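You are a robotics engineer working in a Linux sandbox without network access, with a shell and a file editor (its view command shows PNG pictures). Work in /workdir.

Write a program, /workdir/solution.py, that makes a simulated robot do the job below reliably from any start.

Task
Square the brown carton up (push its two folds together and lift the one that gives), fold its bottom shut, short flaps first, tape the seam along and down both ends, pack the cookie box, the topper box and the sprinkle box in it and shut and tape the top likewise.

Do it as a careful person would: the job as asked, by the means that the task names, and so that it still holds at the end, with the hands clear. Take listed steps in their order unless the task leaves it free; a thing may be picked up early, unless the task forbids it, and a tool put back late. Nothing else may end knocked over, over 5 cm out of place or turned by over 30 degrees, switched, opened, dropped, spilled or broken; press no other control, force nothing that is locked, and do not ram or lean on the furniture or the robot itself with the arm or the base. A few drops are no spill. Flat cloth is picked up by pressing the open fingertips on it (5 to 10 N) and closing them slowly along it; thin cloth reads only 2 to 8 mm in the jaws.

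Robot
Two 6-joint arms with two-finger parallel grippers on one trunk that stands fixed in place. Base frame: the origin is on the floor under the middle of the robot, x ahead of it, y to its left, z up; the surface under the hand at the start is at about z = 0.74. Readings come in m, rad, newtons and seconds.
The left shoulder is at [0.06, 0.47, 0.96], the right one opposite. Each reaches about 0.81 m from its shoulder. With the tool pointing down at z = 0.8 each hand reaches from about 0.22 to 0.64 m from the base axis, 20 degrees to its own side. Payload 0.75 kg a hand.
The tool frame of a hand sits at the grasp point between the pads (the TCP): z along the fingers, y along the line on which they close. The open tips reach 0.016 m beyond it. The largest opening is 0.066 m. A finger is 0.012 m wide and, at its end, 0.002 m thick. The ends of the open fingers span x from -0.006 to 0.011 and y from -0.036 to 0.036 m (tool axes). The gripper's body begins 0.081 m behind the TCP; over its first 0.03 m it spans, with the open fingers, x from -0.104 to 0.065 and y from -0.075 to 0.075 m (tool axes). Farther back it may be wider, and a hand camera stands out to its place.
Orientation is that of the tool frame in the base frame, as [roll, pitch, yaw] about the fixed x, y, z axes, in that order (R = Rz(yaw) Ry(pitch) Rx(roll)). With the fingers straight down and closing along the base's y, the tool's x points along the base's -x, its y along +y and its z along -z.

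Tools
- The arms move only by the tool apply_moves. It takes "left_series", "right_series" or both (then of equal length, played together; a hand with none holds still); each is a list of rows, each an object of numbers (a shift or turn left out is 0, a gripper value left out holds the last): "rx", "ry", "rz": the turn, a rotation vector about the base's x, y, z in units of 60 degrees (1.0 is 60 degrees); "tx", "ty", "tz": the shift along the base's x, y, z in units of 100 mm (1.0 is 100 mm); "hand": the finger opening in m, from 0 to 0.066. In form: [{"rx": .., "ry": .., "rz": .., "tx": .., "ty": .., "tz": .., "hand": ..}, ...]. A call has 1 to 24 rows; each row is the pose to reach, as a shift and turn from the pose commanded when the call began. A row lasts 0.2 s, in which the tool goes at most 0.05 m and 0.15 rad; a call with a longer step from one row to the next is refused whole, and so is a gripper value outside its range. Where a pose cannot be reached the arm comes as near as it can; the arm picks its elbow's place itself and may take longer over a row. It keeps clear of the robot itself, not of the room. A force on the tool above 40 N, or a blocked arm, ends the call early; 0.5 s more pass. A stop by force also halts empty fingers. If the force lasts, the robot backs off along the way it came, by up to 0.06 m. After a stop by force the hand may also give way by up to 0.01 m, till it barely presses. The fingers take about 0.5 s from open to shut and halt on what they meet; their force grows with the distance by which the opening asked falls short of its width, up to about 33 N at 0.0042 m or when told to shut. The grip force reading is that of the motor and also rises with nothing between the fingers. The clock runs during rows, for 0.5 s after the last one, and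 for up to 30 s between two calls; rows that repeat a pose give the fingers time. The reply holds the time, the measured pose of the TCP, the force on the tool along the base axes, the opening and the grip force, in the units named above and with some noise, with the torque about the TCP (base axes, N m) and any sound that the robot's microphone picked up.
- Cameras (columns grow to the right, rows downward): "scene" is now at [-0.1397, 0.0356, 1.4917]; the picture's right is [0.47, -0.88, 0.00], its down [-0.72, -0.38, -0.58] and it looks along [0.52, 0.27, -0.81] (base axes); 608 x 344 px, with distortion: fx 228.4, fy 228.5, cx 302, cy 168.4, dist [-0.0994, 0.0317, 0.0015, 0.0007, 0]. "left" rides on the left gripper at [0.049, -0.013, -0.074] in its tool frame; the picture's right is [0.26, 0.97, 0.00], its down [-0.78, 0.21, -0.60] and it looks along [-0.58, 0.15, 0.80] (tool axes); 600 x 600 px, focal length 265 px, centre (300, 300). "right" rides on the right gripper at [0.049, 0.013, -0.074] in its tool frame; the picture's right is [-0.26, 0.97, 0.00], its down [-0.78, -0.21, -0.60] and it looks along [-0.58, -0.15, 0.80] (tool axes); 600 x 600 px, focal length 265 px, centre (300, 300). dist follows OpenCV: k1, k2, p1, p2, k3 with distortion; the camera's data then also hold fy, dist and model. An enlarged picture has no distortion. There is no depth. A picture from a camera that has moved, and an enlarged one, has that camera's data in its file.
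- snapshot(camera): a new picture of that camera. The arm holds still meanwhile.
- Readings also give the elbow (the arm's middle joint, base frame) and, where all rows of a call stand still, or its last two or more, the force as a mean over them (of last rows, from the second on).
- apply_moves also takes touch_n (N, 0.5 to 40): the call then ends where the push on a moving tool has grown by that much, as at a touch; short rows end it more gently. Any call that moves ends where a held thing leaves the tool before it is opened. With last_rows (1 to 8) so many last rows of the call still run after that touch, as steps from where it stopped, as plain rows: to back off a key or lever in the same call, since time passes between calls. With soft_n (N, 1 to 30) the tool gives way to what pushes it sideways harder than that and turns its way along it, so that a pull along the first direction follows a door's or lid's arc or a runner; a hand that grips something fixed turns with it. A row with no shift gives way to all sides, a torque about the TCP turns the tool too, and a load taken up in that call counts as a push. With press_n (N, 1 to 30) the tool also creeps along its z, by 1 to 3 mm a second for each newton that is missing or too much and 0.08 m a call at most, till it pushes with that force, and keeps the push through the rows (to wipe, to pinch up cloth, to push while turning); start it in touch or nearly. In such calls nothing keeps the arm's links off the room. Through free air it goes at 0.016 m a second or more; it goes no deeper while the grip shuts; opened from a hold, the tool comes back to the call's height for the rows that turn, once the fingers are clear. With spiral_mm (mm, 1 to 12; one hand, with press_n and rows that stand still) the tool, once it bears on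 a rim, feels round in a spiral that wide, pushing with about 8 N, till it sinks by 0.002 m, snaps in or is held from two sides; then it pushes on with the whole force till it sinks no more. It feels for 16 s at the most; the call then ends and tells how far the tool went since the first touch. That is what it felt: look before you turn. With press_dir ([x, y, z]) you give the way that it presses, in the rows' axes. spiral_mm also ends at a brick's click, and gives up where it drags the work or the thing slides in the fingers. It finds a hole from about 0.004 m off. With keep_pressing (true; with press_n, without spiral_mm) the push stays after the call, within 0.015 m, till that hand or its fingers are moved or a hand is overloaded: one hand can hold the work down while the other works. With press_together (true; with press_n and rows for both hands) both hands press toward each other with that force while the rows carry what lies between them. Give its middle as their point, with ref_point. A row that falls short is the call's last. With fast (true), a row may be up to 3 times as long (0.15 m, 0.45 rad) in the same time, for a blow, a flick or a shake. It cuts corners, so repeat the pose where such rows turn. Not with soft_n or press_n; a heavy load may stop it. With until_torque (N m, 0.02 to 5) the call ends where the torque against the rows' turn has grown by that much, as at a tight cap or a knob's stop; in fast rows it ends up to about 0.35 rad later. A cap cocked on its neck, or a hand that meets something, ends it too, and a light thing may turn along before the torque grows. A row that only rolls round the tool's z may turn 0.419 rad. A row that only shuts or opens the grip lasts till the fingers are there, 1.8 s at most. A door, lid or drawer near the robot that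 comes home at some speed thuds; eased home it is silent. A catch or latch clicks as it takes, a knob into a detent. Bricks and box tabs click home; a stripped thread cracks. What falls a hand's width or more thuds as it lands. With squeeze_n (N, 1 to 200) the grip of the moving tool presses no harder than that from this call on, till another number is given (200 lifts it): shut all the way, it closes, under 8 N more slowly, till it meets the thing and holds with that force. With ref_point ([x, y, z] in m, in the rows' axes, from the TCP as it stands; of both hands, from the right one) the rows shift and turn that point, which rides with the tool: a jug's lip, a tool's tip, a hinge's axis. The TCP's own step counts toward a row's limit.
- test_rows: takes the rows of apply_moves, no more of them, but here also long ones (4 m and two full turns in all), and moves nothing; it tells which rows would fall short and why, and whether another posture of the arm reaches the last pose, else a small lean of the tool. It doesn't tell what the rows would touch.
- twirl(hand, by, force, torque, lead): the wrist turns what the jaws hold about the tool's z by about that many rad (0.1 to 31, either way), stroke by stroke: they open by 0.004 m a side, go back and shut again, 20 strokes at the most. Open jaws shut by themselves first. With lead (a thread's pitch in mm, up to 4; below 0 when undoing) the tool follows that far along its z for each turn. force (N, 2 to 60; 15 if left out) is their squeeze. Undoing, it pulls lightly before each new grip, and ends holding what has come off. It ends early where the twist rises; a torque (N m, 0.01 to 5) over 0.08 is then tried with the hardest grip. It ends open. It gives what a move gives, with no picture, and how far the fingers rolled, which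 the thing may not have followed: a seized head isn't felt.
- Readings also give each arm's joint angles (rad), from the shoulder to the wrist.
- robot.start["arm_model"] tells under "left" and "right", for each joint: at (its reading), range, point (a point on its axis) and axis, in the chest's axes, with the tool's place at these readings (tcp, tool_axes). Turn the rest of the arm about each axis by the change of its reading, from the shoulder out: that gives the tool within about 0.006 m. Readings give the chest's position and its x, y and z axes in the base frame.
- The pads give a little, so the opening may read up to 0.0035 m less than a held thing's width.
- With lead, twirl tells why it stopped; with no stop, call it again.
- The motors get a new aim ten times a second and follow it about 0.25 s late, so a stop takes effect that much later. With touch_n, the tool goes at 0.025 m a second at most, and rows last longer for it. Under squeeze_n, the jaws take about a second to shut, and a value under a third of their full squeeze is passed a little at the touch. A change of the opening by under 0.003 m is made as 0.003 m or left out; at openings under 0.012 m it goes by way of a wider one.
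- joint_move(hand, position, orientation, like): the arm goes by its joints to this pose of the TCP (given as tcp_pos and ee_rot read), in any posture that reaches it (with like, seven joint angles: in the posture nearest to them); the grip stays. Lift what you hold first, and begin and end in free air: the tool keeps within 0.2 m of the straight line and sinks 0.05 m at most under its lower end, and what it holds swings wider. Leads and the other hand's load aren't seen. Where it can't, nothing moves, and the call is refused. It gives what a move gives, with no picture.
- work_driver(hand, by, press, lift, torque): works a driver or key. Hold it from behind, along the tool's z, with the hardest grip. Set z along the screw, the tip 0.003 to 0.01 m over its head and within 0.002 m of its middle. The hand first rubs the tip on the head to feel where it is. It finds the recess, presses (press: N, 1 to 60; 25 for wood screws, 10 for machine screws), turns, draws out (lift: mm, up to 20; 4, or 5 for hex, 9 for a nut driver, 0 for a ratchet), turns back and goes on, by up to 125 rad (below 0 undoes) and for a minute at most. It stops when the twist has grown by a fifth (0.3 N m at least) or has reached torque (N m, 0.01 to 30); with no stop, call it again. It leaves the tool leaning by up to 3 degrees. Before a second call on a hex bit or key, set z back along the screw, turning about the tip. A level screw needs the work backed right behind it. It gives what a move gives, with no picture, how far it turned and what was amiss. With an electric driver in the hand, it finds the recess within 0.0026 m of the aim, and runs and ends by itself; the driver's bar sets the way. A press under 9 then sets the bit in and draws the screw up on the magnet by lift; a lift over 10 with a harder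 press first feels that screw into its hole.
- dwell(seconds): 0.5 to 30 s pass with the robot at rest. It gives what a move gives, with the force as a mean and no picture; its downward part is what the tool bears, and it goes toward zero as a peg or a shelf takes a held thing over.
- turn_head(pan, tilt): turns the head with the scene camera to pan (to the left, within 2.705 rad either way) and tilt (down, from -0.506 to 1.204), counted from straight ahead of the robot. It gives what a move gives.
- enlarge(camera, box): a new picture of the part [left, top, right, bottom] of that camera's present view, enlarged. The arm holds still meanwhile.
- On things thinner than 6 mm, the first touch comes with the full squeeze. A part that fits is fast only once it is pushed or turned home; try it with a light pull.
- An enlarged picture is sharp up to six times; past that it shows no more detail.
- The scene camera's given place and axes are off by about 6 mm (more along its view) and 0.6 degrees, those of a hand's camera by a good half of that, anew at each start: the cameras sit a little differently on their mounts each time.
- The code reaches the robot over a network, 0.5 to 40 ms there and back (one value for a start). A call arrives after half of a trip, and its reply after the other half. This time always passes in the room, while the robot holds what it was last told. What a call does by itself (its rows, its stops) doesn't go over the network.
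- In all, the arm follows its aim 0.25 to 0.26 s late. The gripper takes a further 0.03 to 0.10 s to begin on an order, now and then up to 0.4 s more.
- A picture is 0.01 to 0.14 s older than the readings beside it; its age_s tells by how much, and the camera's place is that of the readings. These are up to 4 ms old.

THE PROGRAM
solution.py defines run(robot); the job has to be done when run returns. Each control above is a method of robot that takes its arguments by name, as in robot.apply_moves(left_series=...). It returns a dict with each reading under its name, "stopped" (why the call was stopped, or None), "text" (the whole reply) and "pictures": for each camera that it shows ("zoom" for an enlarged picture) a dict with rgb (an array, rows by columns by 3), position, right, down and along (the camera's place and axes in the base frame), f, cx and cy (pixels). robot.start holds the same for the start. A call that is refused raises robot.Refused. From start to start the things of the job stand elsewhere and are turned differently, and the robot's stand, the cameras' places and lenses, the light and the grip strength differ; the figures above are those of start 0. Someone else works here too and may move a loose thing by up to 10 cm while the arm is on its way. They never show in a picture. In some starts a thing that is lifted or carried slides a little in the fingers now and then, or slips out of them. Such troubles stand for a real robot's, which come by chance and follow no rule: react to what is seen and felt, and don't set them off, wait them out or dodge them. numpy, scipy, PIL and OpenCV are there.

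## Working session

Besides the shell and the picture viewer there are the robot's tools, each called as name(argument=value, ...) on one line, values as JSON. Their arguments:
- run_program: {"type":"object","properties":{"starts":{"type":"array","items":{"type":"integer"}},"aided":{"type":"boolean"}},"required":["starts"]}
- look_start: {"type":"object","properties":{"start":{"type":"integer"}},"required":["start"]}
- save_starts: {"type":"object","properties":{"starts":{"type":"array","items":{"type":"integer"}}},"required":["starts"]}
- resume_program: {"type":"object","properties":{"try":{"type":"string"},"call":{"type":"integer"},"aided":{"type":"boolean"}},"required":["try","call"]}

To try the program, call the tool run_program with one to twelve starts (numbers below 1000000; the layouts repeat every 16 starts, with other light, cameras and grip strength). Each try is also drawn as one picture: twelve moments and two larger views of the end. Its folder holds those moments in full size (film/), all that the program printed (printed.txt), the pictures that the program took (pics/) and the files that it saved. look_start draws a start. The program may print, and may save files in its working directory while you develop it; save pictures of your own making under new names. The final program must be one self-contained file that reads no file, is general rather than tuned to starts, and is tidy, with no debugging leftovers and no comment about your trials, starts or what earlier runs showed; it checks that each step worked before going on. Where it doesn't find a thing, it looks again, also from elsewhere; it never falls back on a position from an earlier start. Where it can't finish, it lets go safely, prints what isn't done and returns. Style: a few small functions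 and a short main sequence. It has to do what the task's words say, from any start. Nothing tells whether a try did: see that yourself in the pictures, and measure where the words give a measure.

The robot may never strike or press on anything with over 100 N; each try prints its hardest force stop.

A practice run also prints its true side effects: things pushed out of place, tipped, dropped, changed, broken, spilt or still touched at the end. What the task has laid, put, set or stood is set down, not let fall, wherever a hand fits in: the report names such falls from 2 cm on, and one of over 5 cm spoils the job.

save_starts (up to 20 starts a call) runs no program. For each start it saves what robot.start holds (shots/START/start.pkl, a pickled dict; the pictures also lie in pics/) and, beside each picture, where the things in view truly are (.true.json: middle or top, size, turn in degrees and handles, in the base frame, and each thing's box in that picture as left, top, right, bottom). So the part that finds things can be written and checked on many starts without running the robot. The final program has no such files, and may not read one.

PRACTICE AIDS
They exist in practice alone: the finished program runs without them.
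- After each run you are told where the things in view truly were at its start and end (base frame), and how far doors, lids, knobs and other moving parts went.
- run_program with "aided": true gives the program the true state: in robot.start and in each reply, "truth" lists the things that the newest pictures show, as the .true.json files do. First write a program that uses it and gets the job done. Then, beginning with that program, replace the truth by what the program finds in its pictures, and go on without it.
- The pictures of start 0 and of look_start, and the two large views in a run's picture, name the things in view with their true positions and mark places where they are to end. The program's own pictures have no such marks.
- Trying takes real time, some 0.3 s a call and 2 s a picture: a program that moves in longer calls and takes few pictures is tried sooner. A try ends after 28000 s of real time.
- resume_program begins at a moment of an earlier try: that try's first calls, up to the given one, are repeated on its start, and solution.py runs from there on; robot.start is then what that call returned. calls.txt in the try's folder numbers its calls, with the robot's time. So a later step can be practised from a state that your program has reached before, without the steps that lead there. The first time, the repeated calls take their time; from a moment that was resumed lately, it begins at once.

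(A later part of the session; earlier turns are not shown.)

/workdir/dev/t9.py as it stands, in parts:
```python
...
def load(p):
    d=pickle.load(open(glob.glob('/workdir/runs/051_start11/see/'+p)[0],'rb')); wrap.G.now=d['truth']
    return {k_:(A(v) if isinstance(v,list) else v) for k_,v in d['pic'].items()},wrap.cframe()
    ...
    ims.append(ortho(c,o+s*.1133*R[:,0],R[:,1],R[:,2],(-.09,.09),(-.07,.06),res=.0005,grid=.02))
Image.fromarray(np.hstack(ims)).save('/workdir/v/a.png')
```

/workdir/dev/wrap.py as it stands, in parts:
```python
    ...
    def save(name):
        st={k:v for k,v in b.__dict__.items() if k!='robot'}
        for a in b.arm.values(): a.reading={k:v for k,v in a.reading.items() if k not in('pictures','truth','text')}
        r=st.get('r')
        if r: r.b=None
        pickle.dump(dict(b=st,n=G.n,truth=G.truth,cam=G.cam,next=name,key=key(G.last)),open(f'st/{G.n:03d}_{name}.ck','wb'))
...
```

```bash
cd /workdir; for s in 24 1 14 2; do echo "-- $s"; grep -E "opened 35|see tucked|shut:|held:|felt|tucked:|did not|roll " runs/056_start$s/log.txt | sed -E 's/Bw[0-9]+ |lw[0-9]+ |rw[0-9]+ //g' | cut -c1-140; done; echo; tail -7 runs/056_start7/log.txt | cut -c1-200
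```

```text
-- 24
[28 42s] opened 35: c=[425 81 790] y21 t90 l[-3 0 1]F[-4 -6 4]w0 r[-3 -3 -8]F[0 8 -6]w0 spread -3.2
[50 93s] tucked: ft2 lb155 rb157 c=[325 6 864] y-87 t0 l[3 3 -1]F[1 9 -4]w0 r[4 -4 -1]F[2 -10 -3]w0 
[53 97s] see tucked: lb94 rb95 c=[328 6 864] y-87 t0 
[60 109s] see tucked: fb1 lb94 c=[375 10 864] y-18 t0 
[64 119s] left shut: Bb88 Bt2 fb1 lb94 rb95 c=[372 11 864] y-17 t0 l[-1 -2 5]F[-1 1 -7]w0 r[1 0 2]F[0 -1 2]w3 
[68 126s] right shut: Bb90 Bt6 fb90 lb93 rb95 c=[375 28 864] y-16 t0 l[5 0 7]F[0 2 -5]w0 r[-3 -1 -3]F[-1 -1 -12]w0 
[73 135s] held: Bb90 Bt6 fb90 lb94 rb95 c=[384 29 864] y-14 t0 l[-1 -1 -2]F[1 -2 -16]w59 
[74 135s] see held: Bb90 Bt6 fb90 lb94 rb95 c=[384 29 864] y-14 t0 l[-1 -1 -2]F[1 -2 -16]w59 
[87] felt top [85 62 -35] true[80 4 63] cant[1 2] lag[-1 0 -1] sh[7 -5 13] Tq0.57 w22.1 c[-1 1 0]0 g[-40 2 4] 
-- 1
[28 44s] opened 35: c=[414 80 789] y-6 t90 l[-1 0 -1]F[0 -8 0]w0 r[-3 -1 -2]F[-2 7 -1]w0 spread -0.9
[50 95s] tucked: Bt-1 fb1 ft2 lb157 rb156 c=[331 4 864] y-91 t0 l[1 1 1]F[0 9 -2]w0 r[1 -1 0]F[0 -9 -3]w0 
[53 100s] see tucked: lb95 rb94 c=[332 3 864] y-91 t0 
[60 112s] see tucked: lb94 c=[374 13 864] y-18 t0 
[64 122s] left shut: Bb90 fb1 lb94 rb94 c=[372 15 864] y-17 t0 l[-6 -5 0]F[-1 -3 -12]w0 r[1 0 -1]F[0 0 -1]w2 
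[68 129s] right shut: Bb90 fb90 lb94 rb94 c=[372 15 864] y-17 t0 l[-6 -4 0]F[-1 -3 -12]w0 r[-2 1 -2]F[0 2 -13]w0 
[73 138s] held: Bb90 Bt1 fb90 lb94 rb94 c=[376 14 864] y-17 t0 l[-2 -1 0]F[0 -1 -13]w60 
[74 138s] see held: Bb90 Bt1 fb90 lb94 rb94 c=[376 14 864] y-17 t0 l[-2 -1 0]F[0 -1 -13]w60 
[86] felt top [85 62 -35] true[81 -1 64] cant[1 2] lag[-4 1 -1] sh[6 1 18] Tq0.33 w21.6 c[-1 1 0]0 g[-35 8 1] 
-- 14
[40 63s] opened 35: c=[422 85 790] y0 t90 l[-6 -8 2]F[-3 -11 2]w0 r[-8 6 -2]F[-2 11 -2]w0 spread 14.0
the carton did not open
[50 81s] opened 35: c=[415 95 790] y8 t90 l[-2 -1 1]F[-2 -7 3]w0 r[-2 -5 -4]F[-2 4 0]w0 spread -4.3
[72 132s] tucked: Bt-1 ft6 lb154 rb153 c=[345 3 864] y-91 t0 l[1 -4 3]F[1 6 -1]w0 r[0 4 4]F[1 -6 -1]w0 
[75 136s] see tucked: lb93 rb92 c=[347 4 864] y-91 t0 
[82 149s] see tucked: fb-1 lb93 c=[374 34 864] y-20 t0 
[86 158s] left shut: Bb90 Bt2 fb-2 ft5 lb93 rb92 c=[373 43 864] y-19 t0 l[-1 -4 6]F[-1 0 -6]w0 r[-1 2 -8]F[1 3 -7]w3 
[90 165s] right shut: Bb90 Bt1 fb84 ft5 lb92 rb92 c=[373 43 864] y-19 t0 l[2 -1 6]F[-1 3 -5]w0 r[1 0 7]F[-3 -6 -5]w0 
[95 175s] held: Bb90 Bt1 fb85 ft5 lb93 rb92 c=[377 42 865] y-19 t1 l[-5 -3 -1]F[-1 -2 -14]w59 
[96 175s] see held: Bb90 Bt1 fb85 ft5 lb93 rb92 c=[377 42 865] y-19 t0 l[-5 -3 -1]F[-1 -2 -14]w59 
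[111] felt top [85 62 -35] true[72 -4 64] cant[0 0] lag[0 2 -1] sh[15 5 2] Tq0.50 w22.1 c[-2 0 0]-0 g[-44 12 -13] 
-- 2
[34 55s] opened 35: c=[421 83 791] y-32 t90 l[-1 -2 0]F[0 -10 -1]w0 r[-6 -5 -4]F[-6 2 1]w0 spread -3.2
[56 106s] tucked: Bt-1 ft3 lb155 lt1 rb155 c=[329 11 864] y-90 t0 l[6 1 1]F[3 7 -3]w0 r[3 -3 -1]F[1 -10 -3]w0 
[59 111s] see tucked: lb94 lt1 rb94 c=[331 10 864] y-90 t0 
[66 124s] see tucked: lb94 c=[375 11 864] y-18 t0 
[70 133s] left shut: Bb87 Bt1 ft2 lb94 lt1 rb94 c=[374 15 864] y-17 t0 l[1 0 3]F[-1 2 -8]w0 r[1 -1 0]F[0 -1 0]w2 
[74 141s] right shut: Bb90 Bt5 fb90 lb94 lt1 rb94 c=[377 27 864] y-16 t0 l[5 1 7]F[0 3 -5]w0 r[-3 0 1]F[-3 -4 -8]w0 
[79 150s] held: Bb90 Bt4 fb88 ft1 lb94 lt1 rb94 c=[388 28 864] y-14 t0 l[-2 -2 0]F[0 -2 -14]w59 
[80 150s] see held: Bb90 Bt4 fb88 ft1 lb94 lt1 rb94 c=[388 28 864] y-14 t0 l[-2 -2 0]F[0 -2 -14]w59 
[93] felt top [85 62 -35] true[83 24 64] cant[-4 -5] lag[-1 0 -2] sh[4 -25 12] Tq0.49 w22.0 c[-1 1 0]0 g[-42 4 -9] 

== lay_out call 4 t=4 rt=5
   table coo[340 429]-147
   table coo[332 446]-146
   table top[514 313]105
  !! 25 None {'right hand out of reach, approached as far as the arm can': "row 6 (row 6: the arm can't take that pose from this posture; short by 0.005 m and 0.0 rad)"}
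FAILED lay_out Trouble('right hand out of reach, approached as far as the arm can') ['lay_out:412', 'make_room:380', 'drag:365', 'move:244']
[25 34s] fail: Bw178 lw2 c=[397 -46 748] y-18 t90 r[0 0 0]F[0 0 0]w0 
```

```bash
cd /workdir; grep -E "felt|roll \[|far top|near top|cut |set down|held off|slid|!!|lowered|swung" runs/056_start13/log.txt | sed -E 's/[Bflr][wb][0-9]+ //g; s/cant[^ ]* [^ ]* //' | cut -c1-130
```

```text
[42 77s] swung: rb-2 c=[339 -5 871] y-90 t2 l[4 -2 2]F[5 -4 2]w3 r[1 1 2]F[2 2 2]w3 
[69 137s] slid: Bt1 c=[371 29 864] y-20 t0 l[-1 -3 1]F[1 -3 -12]w0 r[11 -8 0]F[2 -3 -8]w0 
[88] felt top [85 62 -35] true[92 29 63] lag[-2 -1 -2] sh[-6 -29 3] Tq0.59 w21.8 c[-1 0 0]-0 g[-53 -3 -14] 
[94] roll [125 -5 -52] true[126 13 -3] lag[3 0 -6] sh[-7 -29 3] Tq-0.68 w22.4 c[-2 0 0]-0 g[-51 0 -17] 
[95] roll [125 35 -52] true[124 13 20] lag[7 3 4] sh[-10 -29 3] Tq-0.76 w23.4 c[-2 0 0]-0 rip g[-50 3 -17] 
  !! 96 None {'heard': 'rip, rip'}
[96] far top [125 66 -47] true[121 16 48] lag[6 1 4] sh[-16 -29 3] Tq-0.65 w23.7 c[-2 0 0]-0 rip, rip g[-48 5 -17] 
[102] felt top [85 62 0] true[78 16 65] lag[0 0 -2] sh[-7 -44 7] Tq0.21 w21.8 c[-3 1 0]-0 g[-43 -2 -18] 
[105] roll [103 62 0] true[111 2 65] lag[-5 1 1] sh[-7 -44 7] Tq0.36 w21.8 c[-3 1 0]-0 rip g[-43 -2 -19] 
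[106] roll [55 62 0] true[65 5 65] lag[-8 2 0] sh[-7 -44 6] Tq0.17 w21.8 c[-3 1 0]-0 rip g[-42 -2 -20] 
[107] roll [5 62 0] true[15 5 65] lag[-8 3 -1] sh[-7 -44 6] Tq0.16 w21.8 c[-3 1 0]-0 rip g[-42 -2 -21] 
[109] roll [-40 62 8] true[-33 6 66] lag[-6 3 0] sh[-7 -44 6] Tq0.06 w21.8 c[-3 1 0]-0 rip g[-41 -1 -21] 
[110] roll [-85 62 8] true[-78 8 66] lag[-6 2 0] sh[-7 -44 6] Tq0.02 w21.8 c[-3 1 0]-0 rip g[-41 0 -20] 
[111] near top [-125 62 8] true[-124 -1 54] lag[-1 10 9] sh[-7 -44 6] Tq0.22 w21.8 c[-3 1 0]-0 rip g[-41 0 -21] 
  !! 113 None {'heard': 'snap'}
[118] felt top [-75 62 80] true[-81 12 60] lag[1 -1 -2] sh[2 -56 -2] Tq-0.59 w21.8 c[-3 1 0]-0 g[-44 5 -22] 
[125] roll [-125 41 80] true[-129 1 34] lag[-1 1 2] sh[-6 -56 0] Tq0.68 w22.1 c[-3 1 0]-0 g[-44 4 -22] 
[126] roll [-125 15 80] true[-129 1 11] lag[0 0 0] sh[-5 -56 0] Tq0.47 w22.1 c[-3 1 0]-0 rip g[-44 3 -23] 
[127] roll [-125 -5 80] true[-128 2 -5] lag[0 -2 -4] sh[-5 -56 0] Tq0.51 w22.1 c[-3 1 0]-0 rip g[-44 3 -23] 
[131] cut [-130 -5 30] true[-139 -3 -8] lag[2 0 0] sh[-11 -56 0] Tq0.44 w22.1 c[-3 1 0]-0 g[-42 1 -21] 
  !! 132 None {'heard': 'snap'}
[150 260s] lowered: Bt1 c=[410 10 854] y-23 t90 l[-5 -2 -4]F[-3 -5 -2]w0 r[3 3 -3]F[14 22 -8]w0 
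[158 279s] swung: Bt1 ft-2 c=[374 17 803] y-19 t3 r[-2 4 2]F[0 2 0]w3 
   held off [-2. -5. -1.] 68.0
[179 316s] set down: Bt-48 ft-49 c=[374 16 790] y-21 t0 l[0 0 1]F[0 0 1]w55 coo[-47 1 -19] 
   held off [ 2. -2.  1.] -112.0
[193 338s] set down: Bt-48 ft-49 c=[374 16 790] y-21 t0 l[-2 -1 -1]F[0 -1 -1]w49 coo[-50 2 -24] top[19 0 -26] 
   held off [-0. -9. -4.] 68.0
[207 360s] set down: Bt-48 ft-49 c=[374 17 790] y-21 t0 r[1 -1 0]F[0 0 0]w46 coo[-53 2 -24] top[19 0 -27] spr[-45 3 17] 
[223 401s] slid: Bt90 ft90 lt90 rt90 c=[377 18 790] y-20 t0 l[-3 -1 0]F[-1 0 -11]w0 r[9 -9 0]F[-1 -7 -5]w0 
[231 416s] slid: Bt90 ft90 lt90 rt90 c=[502 5 790] y-39 t0 l[-1 1 0]F[-2 2 -11]w60 r[-3 0 0]F[-5 -4 -5]w0 
[249] felt top [85 62 -35] true[90 11 62] lag[-1 1 -2] sh[-6 -10 1] Tq0.54 w21.8 c[0 0 0]-0 rip g[-56 -3 -7] 
  !! 255 None {'heard': 'snap, rip'}
[255] roll [125 -5 -52] true[125 2 -5] lag[1 1 -4] sh[-7 -10 1] Tq-0.72 w22.1 c[0 0 0]-0 snap, rip g[-57 -1 -8] 
  !! 256 None {'heard': 'rip, snap, rip'}
[256] roll [125 35 -52] true[122 0 17] lag[7 4 6] sh[-8 -10 1] Tq-0.74 w23.0 c[0 0 0]-0 rip, snap g[-55 3 -9] 
  !! 257 None {'heard': 'rip, rip'}
[257] far top [125 66 -47] true[119 1 43] lag[8 4 7] sh[-15 -10 1] Tq-0.72 w24.0 c[0 0 0]-0 rip, rip g[-54 6 -8] 
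[263] felt top [85 62 0] true[73 4 62] lag[3 0 -3] sh[-3 -14 3] Tq0.23 w21.8 c[0 0 0]0 g[-50 -1 -9] 
[266] roll [103 62 0] true[110 -3 61] lag[-5 3 2] sh[-3 -14 3] Tq0.28 w21.8 c[0 0 0]0 rip g[-51 -1 -9] 
[267] roll [55 62 0] true[101 -2 63] lag[-35 7 -1] sh[-3 -14 1] Tq-0.67 w22.7 c[0 0 0]0 g[-51 4 -10] 
[268] roll [5 62 0] true[13 -19 62] lag[-8 5 2] sh[-3 -14 3] Tq0.14 w21.8 c[0 0 0]-0 rip g[-52 -1 -4] 
  !! 270 None {'heard': 'snap'}
[270] roll [-40 62 8] true[-35 -17 62] lag[-6 4 0] sh[-3 -14 1] Tq0.07 w21.8 c[0 0 0]-0 snap g[-53 0 -4] 
[271] roll [-85 62 8] true[-85 -14 62] lag[-2 0 0] sh[-3 -14 1] Tq0.12 w21.8 c[0 0 0]-0 g[-52 0 -4] 
[272] near top [-125 62 8] true[-127 -18 48] lag[0 5 13] sh[-3 -14 1] Tq0.18 w21.8 c[0 0 0]-0 rip g[-52 1 -4] 
  !! 274 None {'heard': 'snap'}
[278] felt top [-75 62 80] true[-83 -7 60] lag[3 -2 -2] sh[5 -7 -1] Tq-0.28 w21.8 c[0 0 0]-0 g[-56 4 -5] 
[285] roll [-125 41 80] true[-125 -6 29] lag[-3 1 2] sh[-3 -7 -4] Tq0.70 w22.1 c[0 0 0]-0 rip g[-52 3 -6] 
[286] roll [-125 15 80] true[-124 -7 8] lag[-1 -1 -5] sh[0 -7 -4] Tq0.50 w22.4 c[0 0 0]-0 rip g[-52 2 -4] 
  !! 287 None {'the right forearm leant on something, up to 5 N': '', 'heard': 'snap, rip'}
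[287] roll [-125 -5 74] true[-124 -13 -14] lag[-1 3 -2] sh[1 -7 -4] Tq0.60 w22.4 c[0 0 0]-0 snap, rip g[-52 2 -4] 
[289] cut [-130 -5 30] true[-145 -6 -24] lag[1 5 9] sh[-16 -7 -4] Tq0.66 w22.1 c[0 0 0]-0 g[-47 2 -7] 
  !! 290 None {'heard': 'snap'}
  !! 292 stopped in row 9 (right hand): the arm was blocked; the commanded pose is now the measured one {}
```

```bash
cd /workdir; ls runs/056_start13/see | tr '\n' ' '; cat > dev/sv.py <<'E'
import sys,glob,pickle,cv2,numpy as np
from PIL import Image
# sv cols scale gamma pattern... : montage of see/*.pkl pictures
cols,s,g=int(sys.argv[1]),float(sys.argv[2]),float(sys.argv[3]); ims=[]
for p in sys.argv[4:]:
    r,k=p.split(':')
    for f in sorted(glob.glob(f'/workdir/runs/{r}/see/{k}*.pkl')):
        im=pickle.load(open(f,'rb'))['pic']['rgb']; im=((im/255.)**g*255).astype('uint8'); im=cv2.resize(im,(int(608*s),int(608*s*im.shape[0]/im.shape[1])),interpolation=cv2.INTER_AREA)
        cv2.putText(im,f.split('/')[-3][-7:]+' '+f.split('/')[-1][:-4],(2,12),0,.4,(0,0,255)); ims.append(im)
H=max(i.shape[0] for i in ims); ims=[np.pad(i,((0,H-i.shape[0]),(0,0),(0,0))) for i in ims]
while len(ims)%cols: ims.append(ims[0]*0)
Image.fromarray(np.vstack([np.hstack(ims[i:i+cols]) for i in range(0,len(ims),cols)])).save('/workdir/v/a.png')
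E
python dev/sv.py 3 0.75 0.8 056_start13:14*taped 056_start13:15*on 056_start13:16*upright 056_start13:263 056_start13:278 056_start13:*fail
```

```text
003_table.pkl 004_table.pkl 010_table.pkl 016_table.pkl 022_table.pkl 038_tube.pkl 047_open.pkl 053_tucked.pkl 060_tucked.pkl 074_held.pkl 075_gun.pkl 088_roller.pkl 102_roller.pkl 118_roller.pkl 141_taped.pkl 142_gun.pkl 143_taped.pkl 154_on end.pkl 163_upright.pkl 169_table.pkl 170_splayed.pkl 172_box.pkl 177_held.pkl 183_table.pkl 184_splayed.pkl 186_box.pkl 191_held.pkl 197_table.pkl 198_splayed.pkl 200_box.pkl 205_held.pkl 211_splayed.pkl 228_held.pkl 234_held.pkl 235_held.pkl 236_gun.pkl 249_roller.pkl 263_roller.pkl 278_roller.pkl 293_fail.pkl 
```

View /workdir/v/a.png

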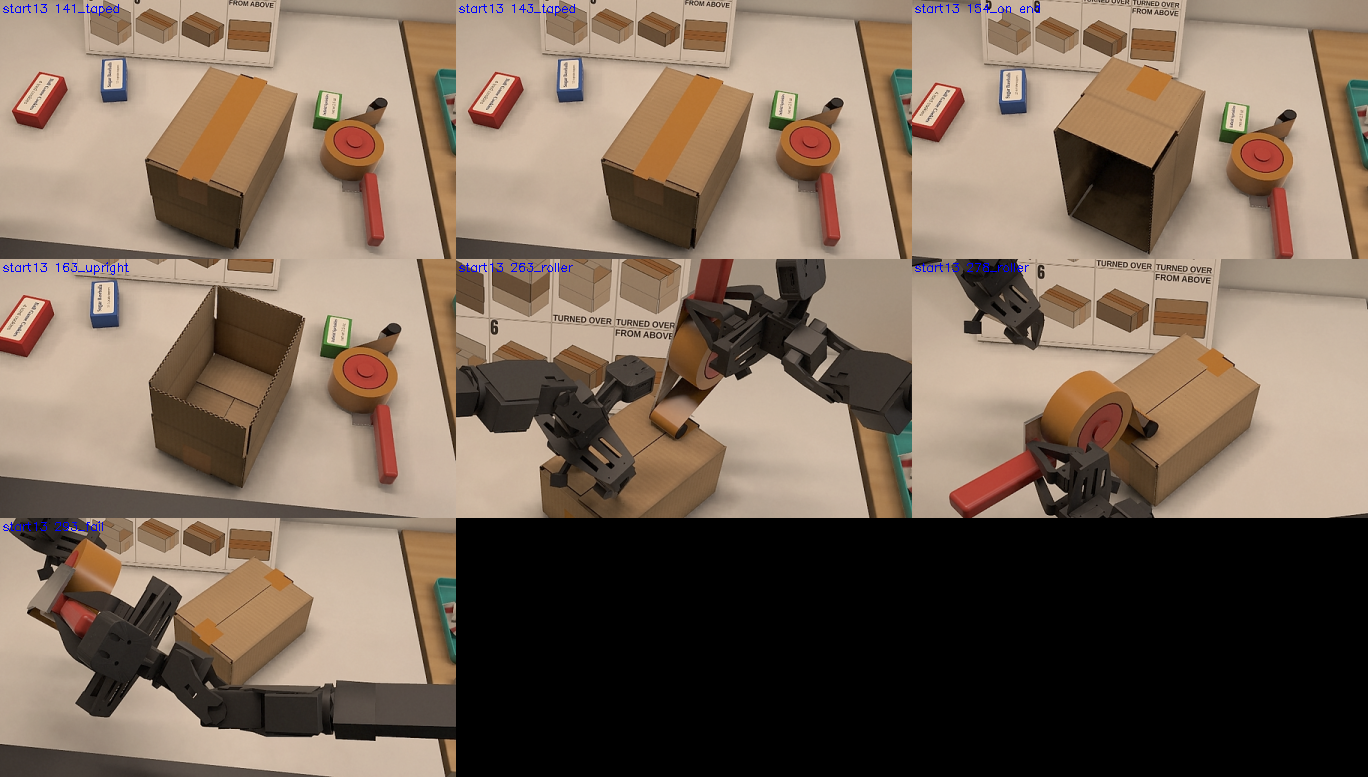

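```bash
cd /workdir; ls; ls src dev; wc -l src/*.py dev/*.py
```

```text
dev
pics
runs
shots
solution.py
src
st
start0
v
dev:
__pycache__
ed.py
id1.py
id2.py
id3.py
kin.py
lib.py
m
mont.py
ortho.py
ov1.py
p.sh
sol_main.py
sv.py
t1.py
t2.py
t3.py
t4.py
t5.py
t6.py
t7.py
t8.py
t9.py
tab.py
wrap.py

src:
a_core.py
b_things.py
d_steps.py
e_tape.py
f_top.py
  285 src/a_core.py
   20 src/b_things.py
  327 src/d_steps.py
  158 src/e_tape.py
  160 src/f_top.py
    5 dev/ed.py
   25 dev/id1.py
   37 dev/id2.py
   40 dev/id3.py
   17 dev/kin.py
  261 dev/lib.py
   16 dev/mont.py
   16 dev/ortho.py
   18 dev/ov1.py
   21 dev/sol_main.py
   12 dev/sv.py
    8 dev/t1.py
    7 dev/t2.py
   41 dev/t3.py
   15 dev/t4.py
   16 dev/t5.py
   12 dev/t6.py
   15 dev/t7.py
    7 dev/t8.py
   11 dev/t9.py
   17 dev/tab.py
  153 dev/wrap.py
 1720 total
```

```bash
cd /workdir; cat src/a_core.py src/b_things.py
```

```text
"""Square up a flat carton, shut and tape its bottom, pack three boxes in it, shut and tape its top."""
from collections import namedtuple

import cv2
import numpy as np
from scipy.optimize import minimize
from scipy.spatial.transform import Rotation

X, Y, Z = np.eye(3)
SIDE = {'left': 1, 'right': -1}
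TABLE = 0.74


class Trouble(Exception):
    """A step did not go as it should."""


# ---------------------------------------------------------------- geometry (m, degrees)

def vec(*values):
    return np.array(values, float)


def unit(v):
    return v / np.linalg.norm(v)


def sin(degrees):
    return np.sin(np.radians(degrees))


def cos(degrees):
    return np.cos(np.radians(degrees))


def heading(v):
    return np.degrees(np.arctan2(v[1], v[0]))


def wrap(degrees, period=360):
    return (degrees + period / 2) % period - period / 2


def turn(rotvec):
    return cv2.Rodrigues(np.asarray(rotvec, float))[0]


def rot(axis, degrees):
    return turn(axis * np.radians(degrees))


def rotvec(R):
    return Rotation.from_matrix(R).as_rotvec()


class Spot:
    """An upright frame: a centre and a turn about the vertical."""

    def __init__(self, centre, yaw):
        self.c, self.yaw, self.R = np.array(centre, float), yaw, rot(Z, yaw)

    def at(self, x, y, z=0.0):
        return self.c + self.R @ vec(x, y, z)

    def toward(self, other, share):
        return Spot(self.c + share * (other.c - self.c), self.yaw + share * wrap(other.yaw - self.yaw))

    def near(self, other, distance, degrees):
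        return np.linalg.norm((other.c - self.c)[:2]) < distance and abs(wrap(other.yaw - self.yaw)) < degrees


# ---------------------------------------------------------------- the arms

SHOULDER = {hand: vec(0.06, 0.47 * side, 0.96) for hand, side in SIDE.items()}
UPPER_ARM, FOREARM, WRIST, CRANK = 0.3059, 0.3, 0.1997, 0.1974
JOINT_RANGE = np.array([[-3.054, 3.054], [-1.815, 1.2217], [0.035, 3.107],
                        [-3.054, 3.054], [-1.8326, 2.199], [-3.054, 3.054]])
STIFFNESS = vec(90, 300, 250, 40, 70, 20)       # N m per rad
DOWN = np.diag([-1.0, 1.0, -1.0])
FINGERTIP = 0.016
OPEN = 0.066

# A tool pose to reach, with the finger opening and the force and torque that the tool is to exert there.
Way = namedtuple('Way', 'p R gap load', defaults=(None, np.zeros(6)))


def forward(hand, q):
    """Tool position, tool axes and Jacobian at the joint angles q."""
    spin, upper = -SIDE[hand] * Z, UPPER_ARM * vec(np.sin(CRANK), 0, np.cos(CRANK))
    links = ((spin, 0 * Z), (Y, upper), (Y, FOREARM * Z), (spin, 0 * Z), (Y, 0 * Z), (spin, WRIST * Z))
    p, R, joints = SHOULDER[hand], np.eye(3), []
    for angle, (axis, link) in zip(q, links):
        joints.append((p, R @ axis))
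        R = R @ turn(axis * angle)
        p = p + R @ link
    points, axes = map(np.array, zip(*joints))
    return p, R, np.hstack([np.cross(axes, p - points), axes]).T


def inverse(hand, p, R):
    """Joint angles for a tool pose: with the wrist bent down, and with it bent the other way."""
    s, wrist = -SIDE[hand], p - WRIST * R[:, 2] - SHOULDER[hand]
    d = min(np.linalg.norm(wrist), UPPER_ARM + FOREARM - 1e-4)
    waist, slope = np.arctan2(wrist[1], wrist[0]), np.arctan2(np.hypot(*wrist[:2]), wrist[2])
    upper = slope - np.arccos((UPPER_ARM ** 2 + d * d - FOREARM ** 2) / (2 * UPPER_ARM * d)) - CRANK
    fore = slope + np.arccos((FOREARM ** 2 + d * d - UPPER_ARM ** 2) / (2 * FOREARM * d))
    M = (turn(waist * Z) @ turn(fore * Y)).T @ R
    twist, bend, roll = np.arctan2(M[1, 2], M[0, 2]), np.arccos(np.clip(M[2, 2], -1, 1)), np.arctan2(M[2, 1], -M[2, 0])
    arm = [s * waist, upper, fore - upper]
    return (vec(*arm, s * twist, bend, s * roll),
            vec(*arm, s * (twist - np.pi * np.sign(twist)), -bend, s * (roll - np.pi * np.sign(roll))))


def sag_and_friction(q):
    """How far each joint rests off its aim by the arm's weight, and how far it trails by friction."""
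    fore = q[1] + q[2]
    tool = np.sin(fore) * np.cos(q[4]) + np.cos(fore) * np.sin(q[4]) * np.cos(q[3])
    sag = vec(0, 0.0162 * np.sin(q[1] + CRANK) + 0.0118 * np.sin(fore) + 0.002 * tool,
              0.0072 * np.sin(fore) + 0.0156 * tool, 0, 0, 0)
    return sag, vec(0.0037, 0, 0.0059, 0.0031, 0.0032, 0.009) + 0.63 * np.abs(sag)


def wrench(force, arm):
    return np.concatenate([force, np.cross(arm, force)])


def tip(point, R, gap=None, push=0 * Z):
    """The way that puts the fingertips on a point, pushing with a force."""
    reach = FINGERTIP * R[:, 2]
    return Way(point - reach, R, gap, wrench(push, reach))


def moved(way, shift, gap=None):
    """The same way shifted, without its load."""
    return Way(way.p + shift, way.R, way.gap if gap is None else gap)


def between(a, b, share):
    return Way(a.p + share * (b.p - a.p), turn(share * rotvec(b.R @ a.R.T)) @ a.R, b.gap,
               a.load + share * (b.load - a.load))


def radius(hand, point):
    return np.linalg.norm((point - SHOULDER[hand][:2]) if len(point) == 2 else (point - SHOULDER[hand])[:2])


def outward(hand, point):
    """Tool axes that point down with the camera on the shoulder's side."""
    return rot(Z, heading(point - SHOULDER[hand])) @ DOWN


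class Arm:
    """What one arm was told. Its aim leads the wanted pose by sag, friction and the load."""

    def __init__(self, hand, reading):
        self.hand, self.reading = hand, reading
        self.reset()

    def pose(self):
        R = Rotation.from_euler('xyz', self.reading[self.hand + '_ee_rot']).as_matrix()
        return Way(vec(*self.reading[self.hand + '_tcp_pos']), R)

    def fingertip(self):
        now = self.pose()
        return now.p + FINGERTIP * now.R[:, 2]

    def gap(self):
        return self.reading[self.hand + '_grip_width']

    def lag(self):
        return self.want.p - self.pose().p

    def push(self):
        """The force that the tool exerts, as told by how far the soft joints have given."""
        J = forward(self.hand, self.q)[2][:3]
        return self.want.load[:3] + np.linalg.solve(J / STIFFNESS @ J.T, self.lag())

    def reset(self):
        self.want = self.aim = self.pose()
        self.q, self.sense = np.delete(self.reading[self.hand + '_joint angles'], 2), np.zeros(6)

    def lead(self, way, q=None):
        if q is None:
            q = min(inverse(self.hand, way.p, way.R), key=lambda other: np.abs(other - self.q).sum())
        self.sense, self.q = np.clip(self.sense + (q - self.q) / 0.003, -1, 1), q
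        sag, friction = sag_and_friction(q)
        give = forward(self.hand, q)[2].T @ way.load / STIFFNESS
        return Way(*forward(self.hand, q - sag + friction * self.sense + give)[:2])

    def rows(self, ways):
        """Rows for apply_moves through closely spaced ways."""
        start, rows = self.aim, []
        for way in ways:
            goal = self.lead(way)
            shift, twist = goal.p - self.aim.p, rotvec(goal.R @ self.aim.R.T)
            self.aim = Way(self.aim.p + shift * min(1, 0.0495 / (np.linalg.norm(shift) + 1e-9)),
                           turn(twist * min(1, 0.148 / (np.linalg.norm(twist) + 1e-9))) @ self.aim.R)
            values = [*(self.aim.p - start.p) * 10, *rotvec(self.aim.R @ start.R.T) / np.radians(60)]
            rows.append(dict(zip(('tx', 'ty', 'tz', 'rx', 'ry', 'rz'), map(float, values))))
            if way.gap is not None:
                rows[-1]['hand'] = float(way.gap)
        self.want = ways[-1]
        return rows

    def learn(self):
        """After a move through free air, take most of the remaining error into the next aims."""
        now = self.pose()
        self.aim = Way(self.aim.p - 0.6 * self.lag(), turn(0.4 * rotvec(now.R @ self.want.R.T)) @ self.aim.R)


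class Bench:
    """The robot and what it knows about the table."""

    def __init__(self, robot):
        self.robot, self.heard, self.at, self.tries = robot, '', {}, 0
        self.arm = {hand: Arm(hand, robot.start) for hand in SIDE}

    def call(self, tool, **arguments):
        reply = getattr(self.robot, tool)(**arguments)
        if 'left_tcp_pos' in reply:
            self.heard += str(reply.get('heard') or '')
            for arm in self.arm.values():
                arm.reading = reply
        short = [key for key in reply if 'hand out of reach' in key]
        if reply['stopped'] or short:
            for arm in self.arm.values():
                arm.reset()
            raise Trouble(reply['stopped'] or short[0])
        return reply

    def move(self, ways, speed=0.2, hold=0, touching=False):
        """Play one list of ways for each hand named, in step with one another."""
        steps = {hand: [self.arm[hand].want] for hand in ways}
        for goals in zip(*ways.values()):
            legs = [(steps[hand][-1], goal) for hand, goal in zip(ways, goals)]
            count = max(max(np.linalg.norm(b.p - a.p) / (0.2 * speed), np.linalg.norm(rotvec(b.R @ a.R.T)) / 0.125,
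                            np.linalg.norm((b.load - a.load)[:3]) / 4) for a, b in legs)
            count = max(1, int(np.ceil(count - 1e-6)))
            for hand, (a, b) in zip(ways, legs):
                steps[hand] += [between(a, b, (k + 1) / count) for k in range(count)]
        steps = {hand: line[1:] + line[-1:] * hold for hand, line in steps.items()}
        self.heard = ''
        for first in range(0, len(next(iter(steps.values()))), 24):
            self.call('apply_moves', **{hand + '_series': self.arm[hand].rows(line[first:first + 24])
                                        for hand, line in steps.items()})
        if not touching:
            for hand in ways:
                self.arm[hand].learn()

    def go(self, hand, *ways, **how):
        self.move({hand: ways}, **how)

    def both(self, ways_of, **how):
        self.move({hand: ways_of(hand) for hand in SIDE}, **how)

    def braced(self, hand, *ways, **how):
        """Move one hand while the other, where it is, takes up the level part of the push."""
        other = min(SIDE, key=hand.__eq__)
        still = self.arm[other].want
        self.move({hand: ways, other: [still._replace(load=vec(*-way.load[:2], *still.load[2:])) for way in ways]},
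                  touching=True, **how)

    def grip(self, hand, gap, squeeze=200):
        rows = self.arm[hand].rows([self.arm[hand].want._replace(gap=gap)] * 3)
        self.call('apply_moves', squeeze_n=squeeze, **{hand + '_series': rows})

    def jump(self, hand, way, wrist_up=False):
        """Go by the joints, which may change the way that the wrist is bent."""
        arm = self.arm[hand]
        q = inverse(hand, way.p, way.R)[wrist_up]
        arm.want, arm.aim = way, arm.lead(way, q)
        self.call('joint_move', hand=hand, position=arm.aim.p.tolist(), like=np.insert(q, 2, 0).tolist(),
                  orientation=Rotation.from_matrix(arm.aim.R).as_euler('xyz').tolist())

    def lift(self, height, *hands):
        self.move({hand: [moved(self.arm[hand].want, height * Z)] for hand in hands or SIDE})

    def park(self, *hands):
        """Take hands that are clear of the work out of the scene camera's view."""
        ways = {hand: [Way(vec(0.3, 0.4 * SIDE[hand], 1.04), DOWN)] for hand in hands or SIDE}
        for hand in list(ways):
            if self.arm[hand].q[4] < 0 or abs(self.arm[hand].q[3]) > 1.7:
                self.jump(hand, *ways.pop(hand))
        if ways:
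            self.move(ways)


# ---------------------------------------------------------------- the things

# The carton's frame has its origin in the middle of the walls and x along the seam, away from the robot.
HALF_LENGTH, HALF_WIDTH, FLAP = 0.1115, 0.0765, 0.076
END, LID = 0.1133, 0.05                         # outer face of an end wall, and of the shut flaps
SHORT_HINGE, LONG_HINGE = 0.0445, 0.048
ON_BOTTOM, ON_FLAPS, ON_SIDE, ON_END = TABLE + vec(LID, 0.124, 0.0785, END)
FLAT_HALF = vec(0.124, 0.185)                   # flat: x towards the top flaps, the folds at either end of y
FLAT_TOP = 0.0115
BOXES = {'cookie box': vec(0.115, 0.056, 0.038), 'topper box': vec(0.095, 0.05, 0.034),
         'sprinkle box': vec(0.075, 0.046, 0.036)}

# The gun's frame, as it lies on its side: x from the handle to the nose.
GUN_OUTLINE = ((-0.033, 0), (0.125, 0.065)), ((0.12, -0.035), (0.04, 0.035))      # two rectangles: middle, half sizes
GUN_HEIGHT = 0.029
ROLLER, ROLLER_RADIUS = vec(0.1415, -0.0505, 0), 0.012
GUN_GRIP = Way(vec(-0.04, -0.017, -0.009), DOWN @ rot(Z, 180))
GUN_WEIGHT, GUN_MIDDLE = 2.8, vec(0.04, -0.005, 0)
```

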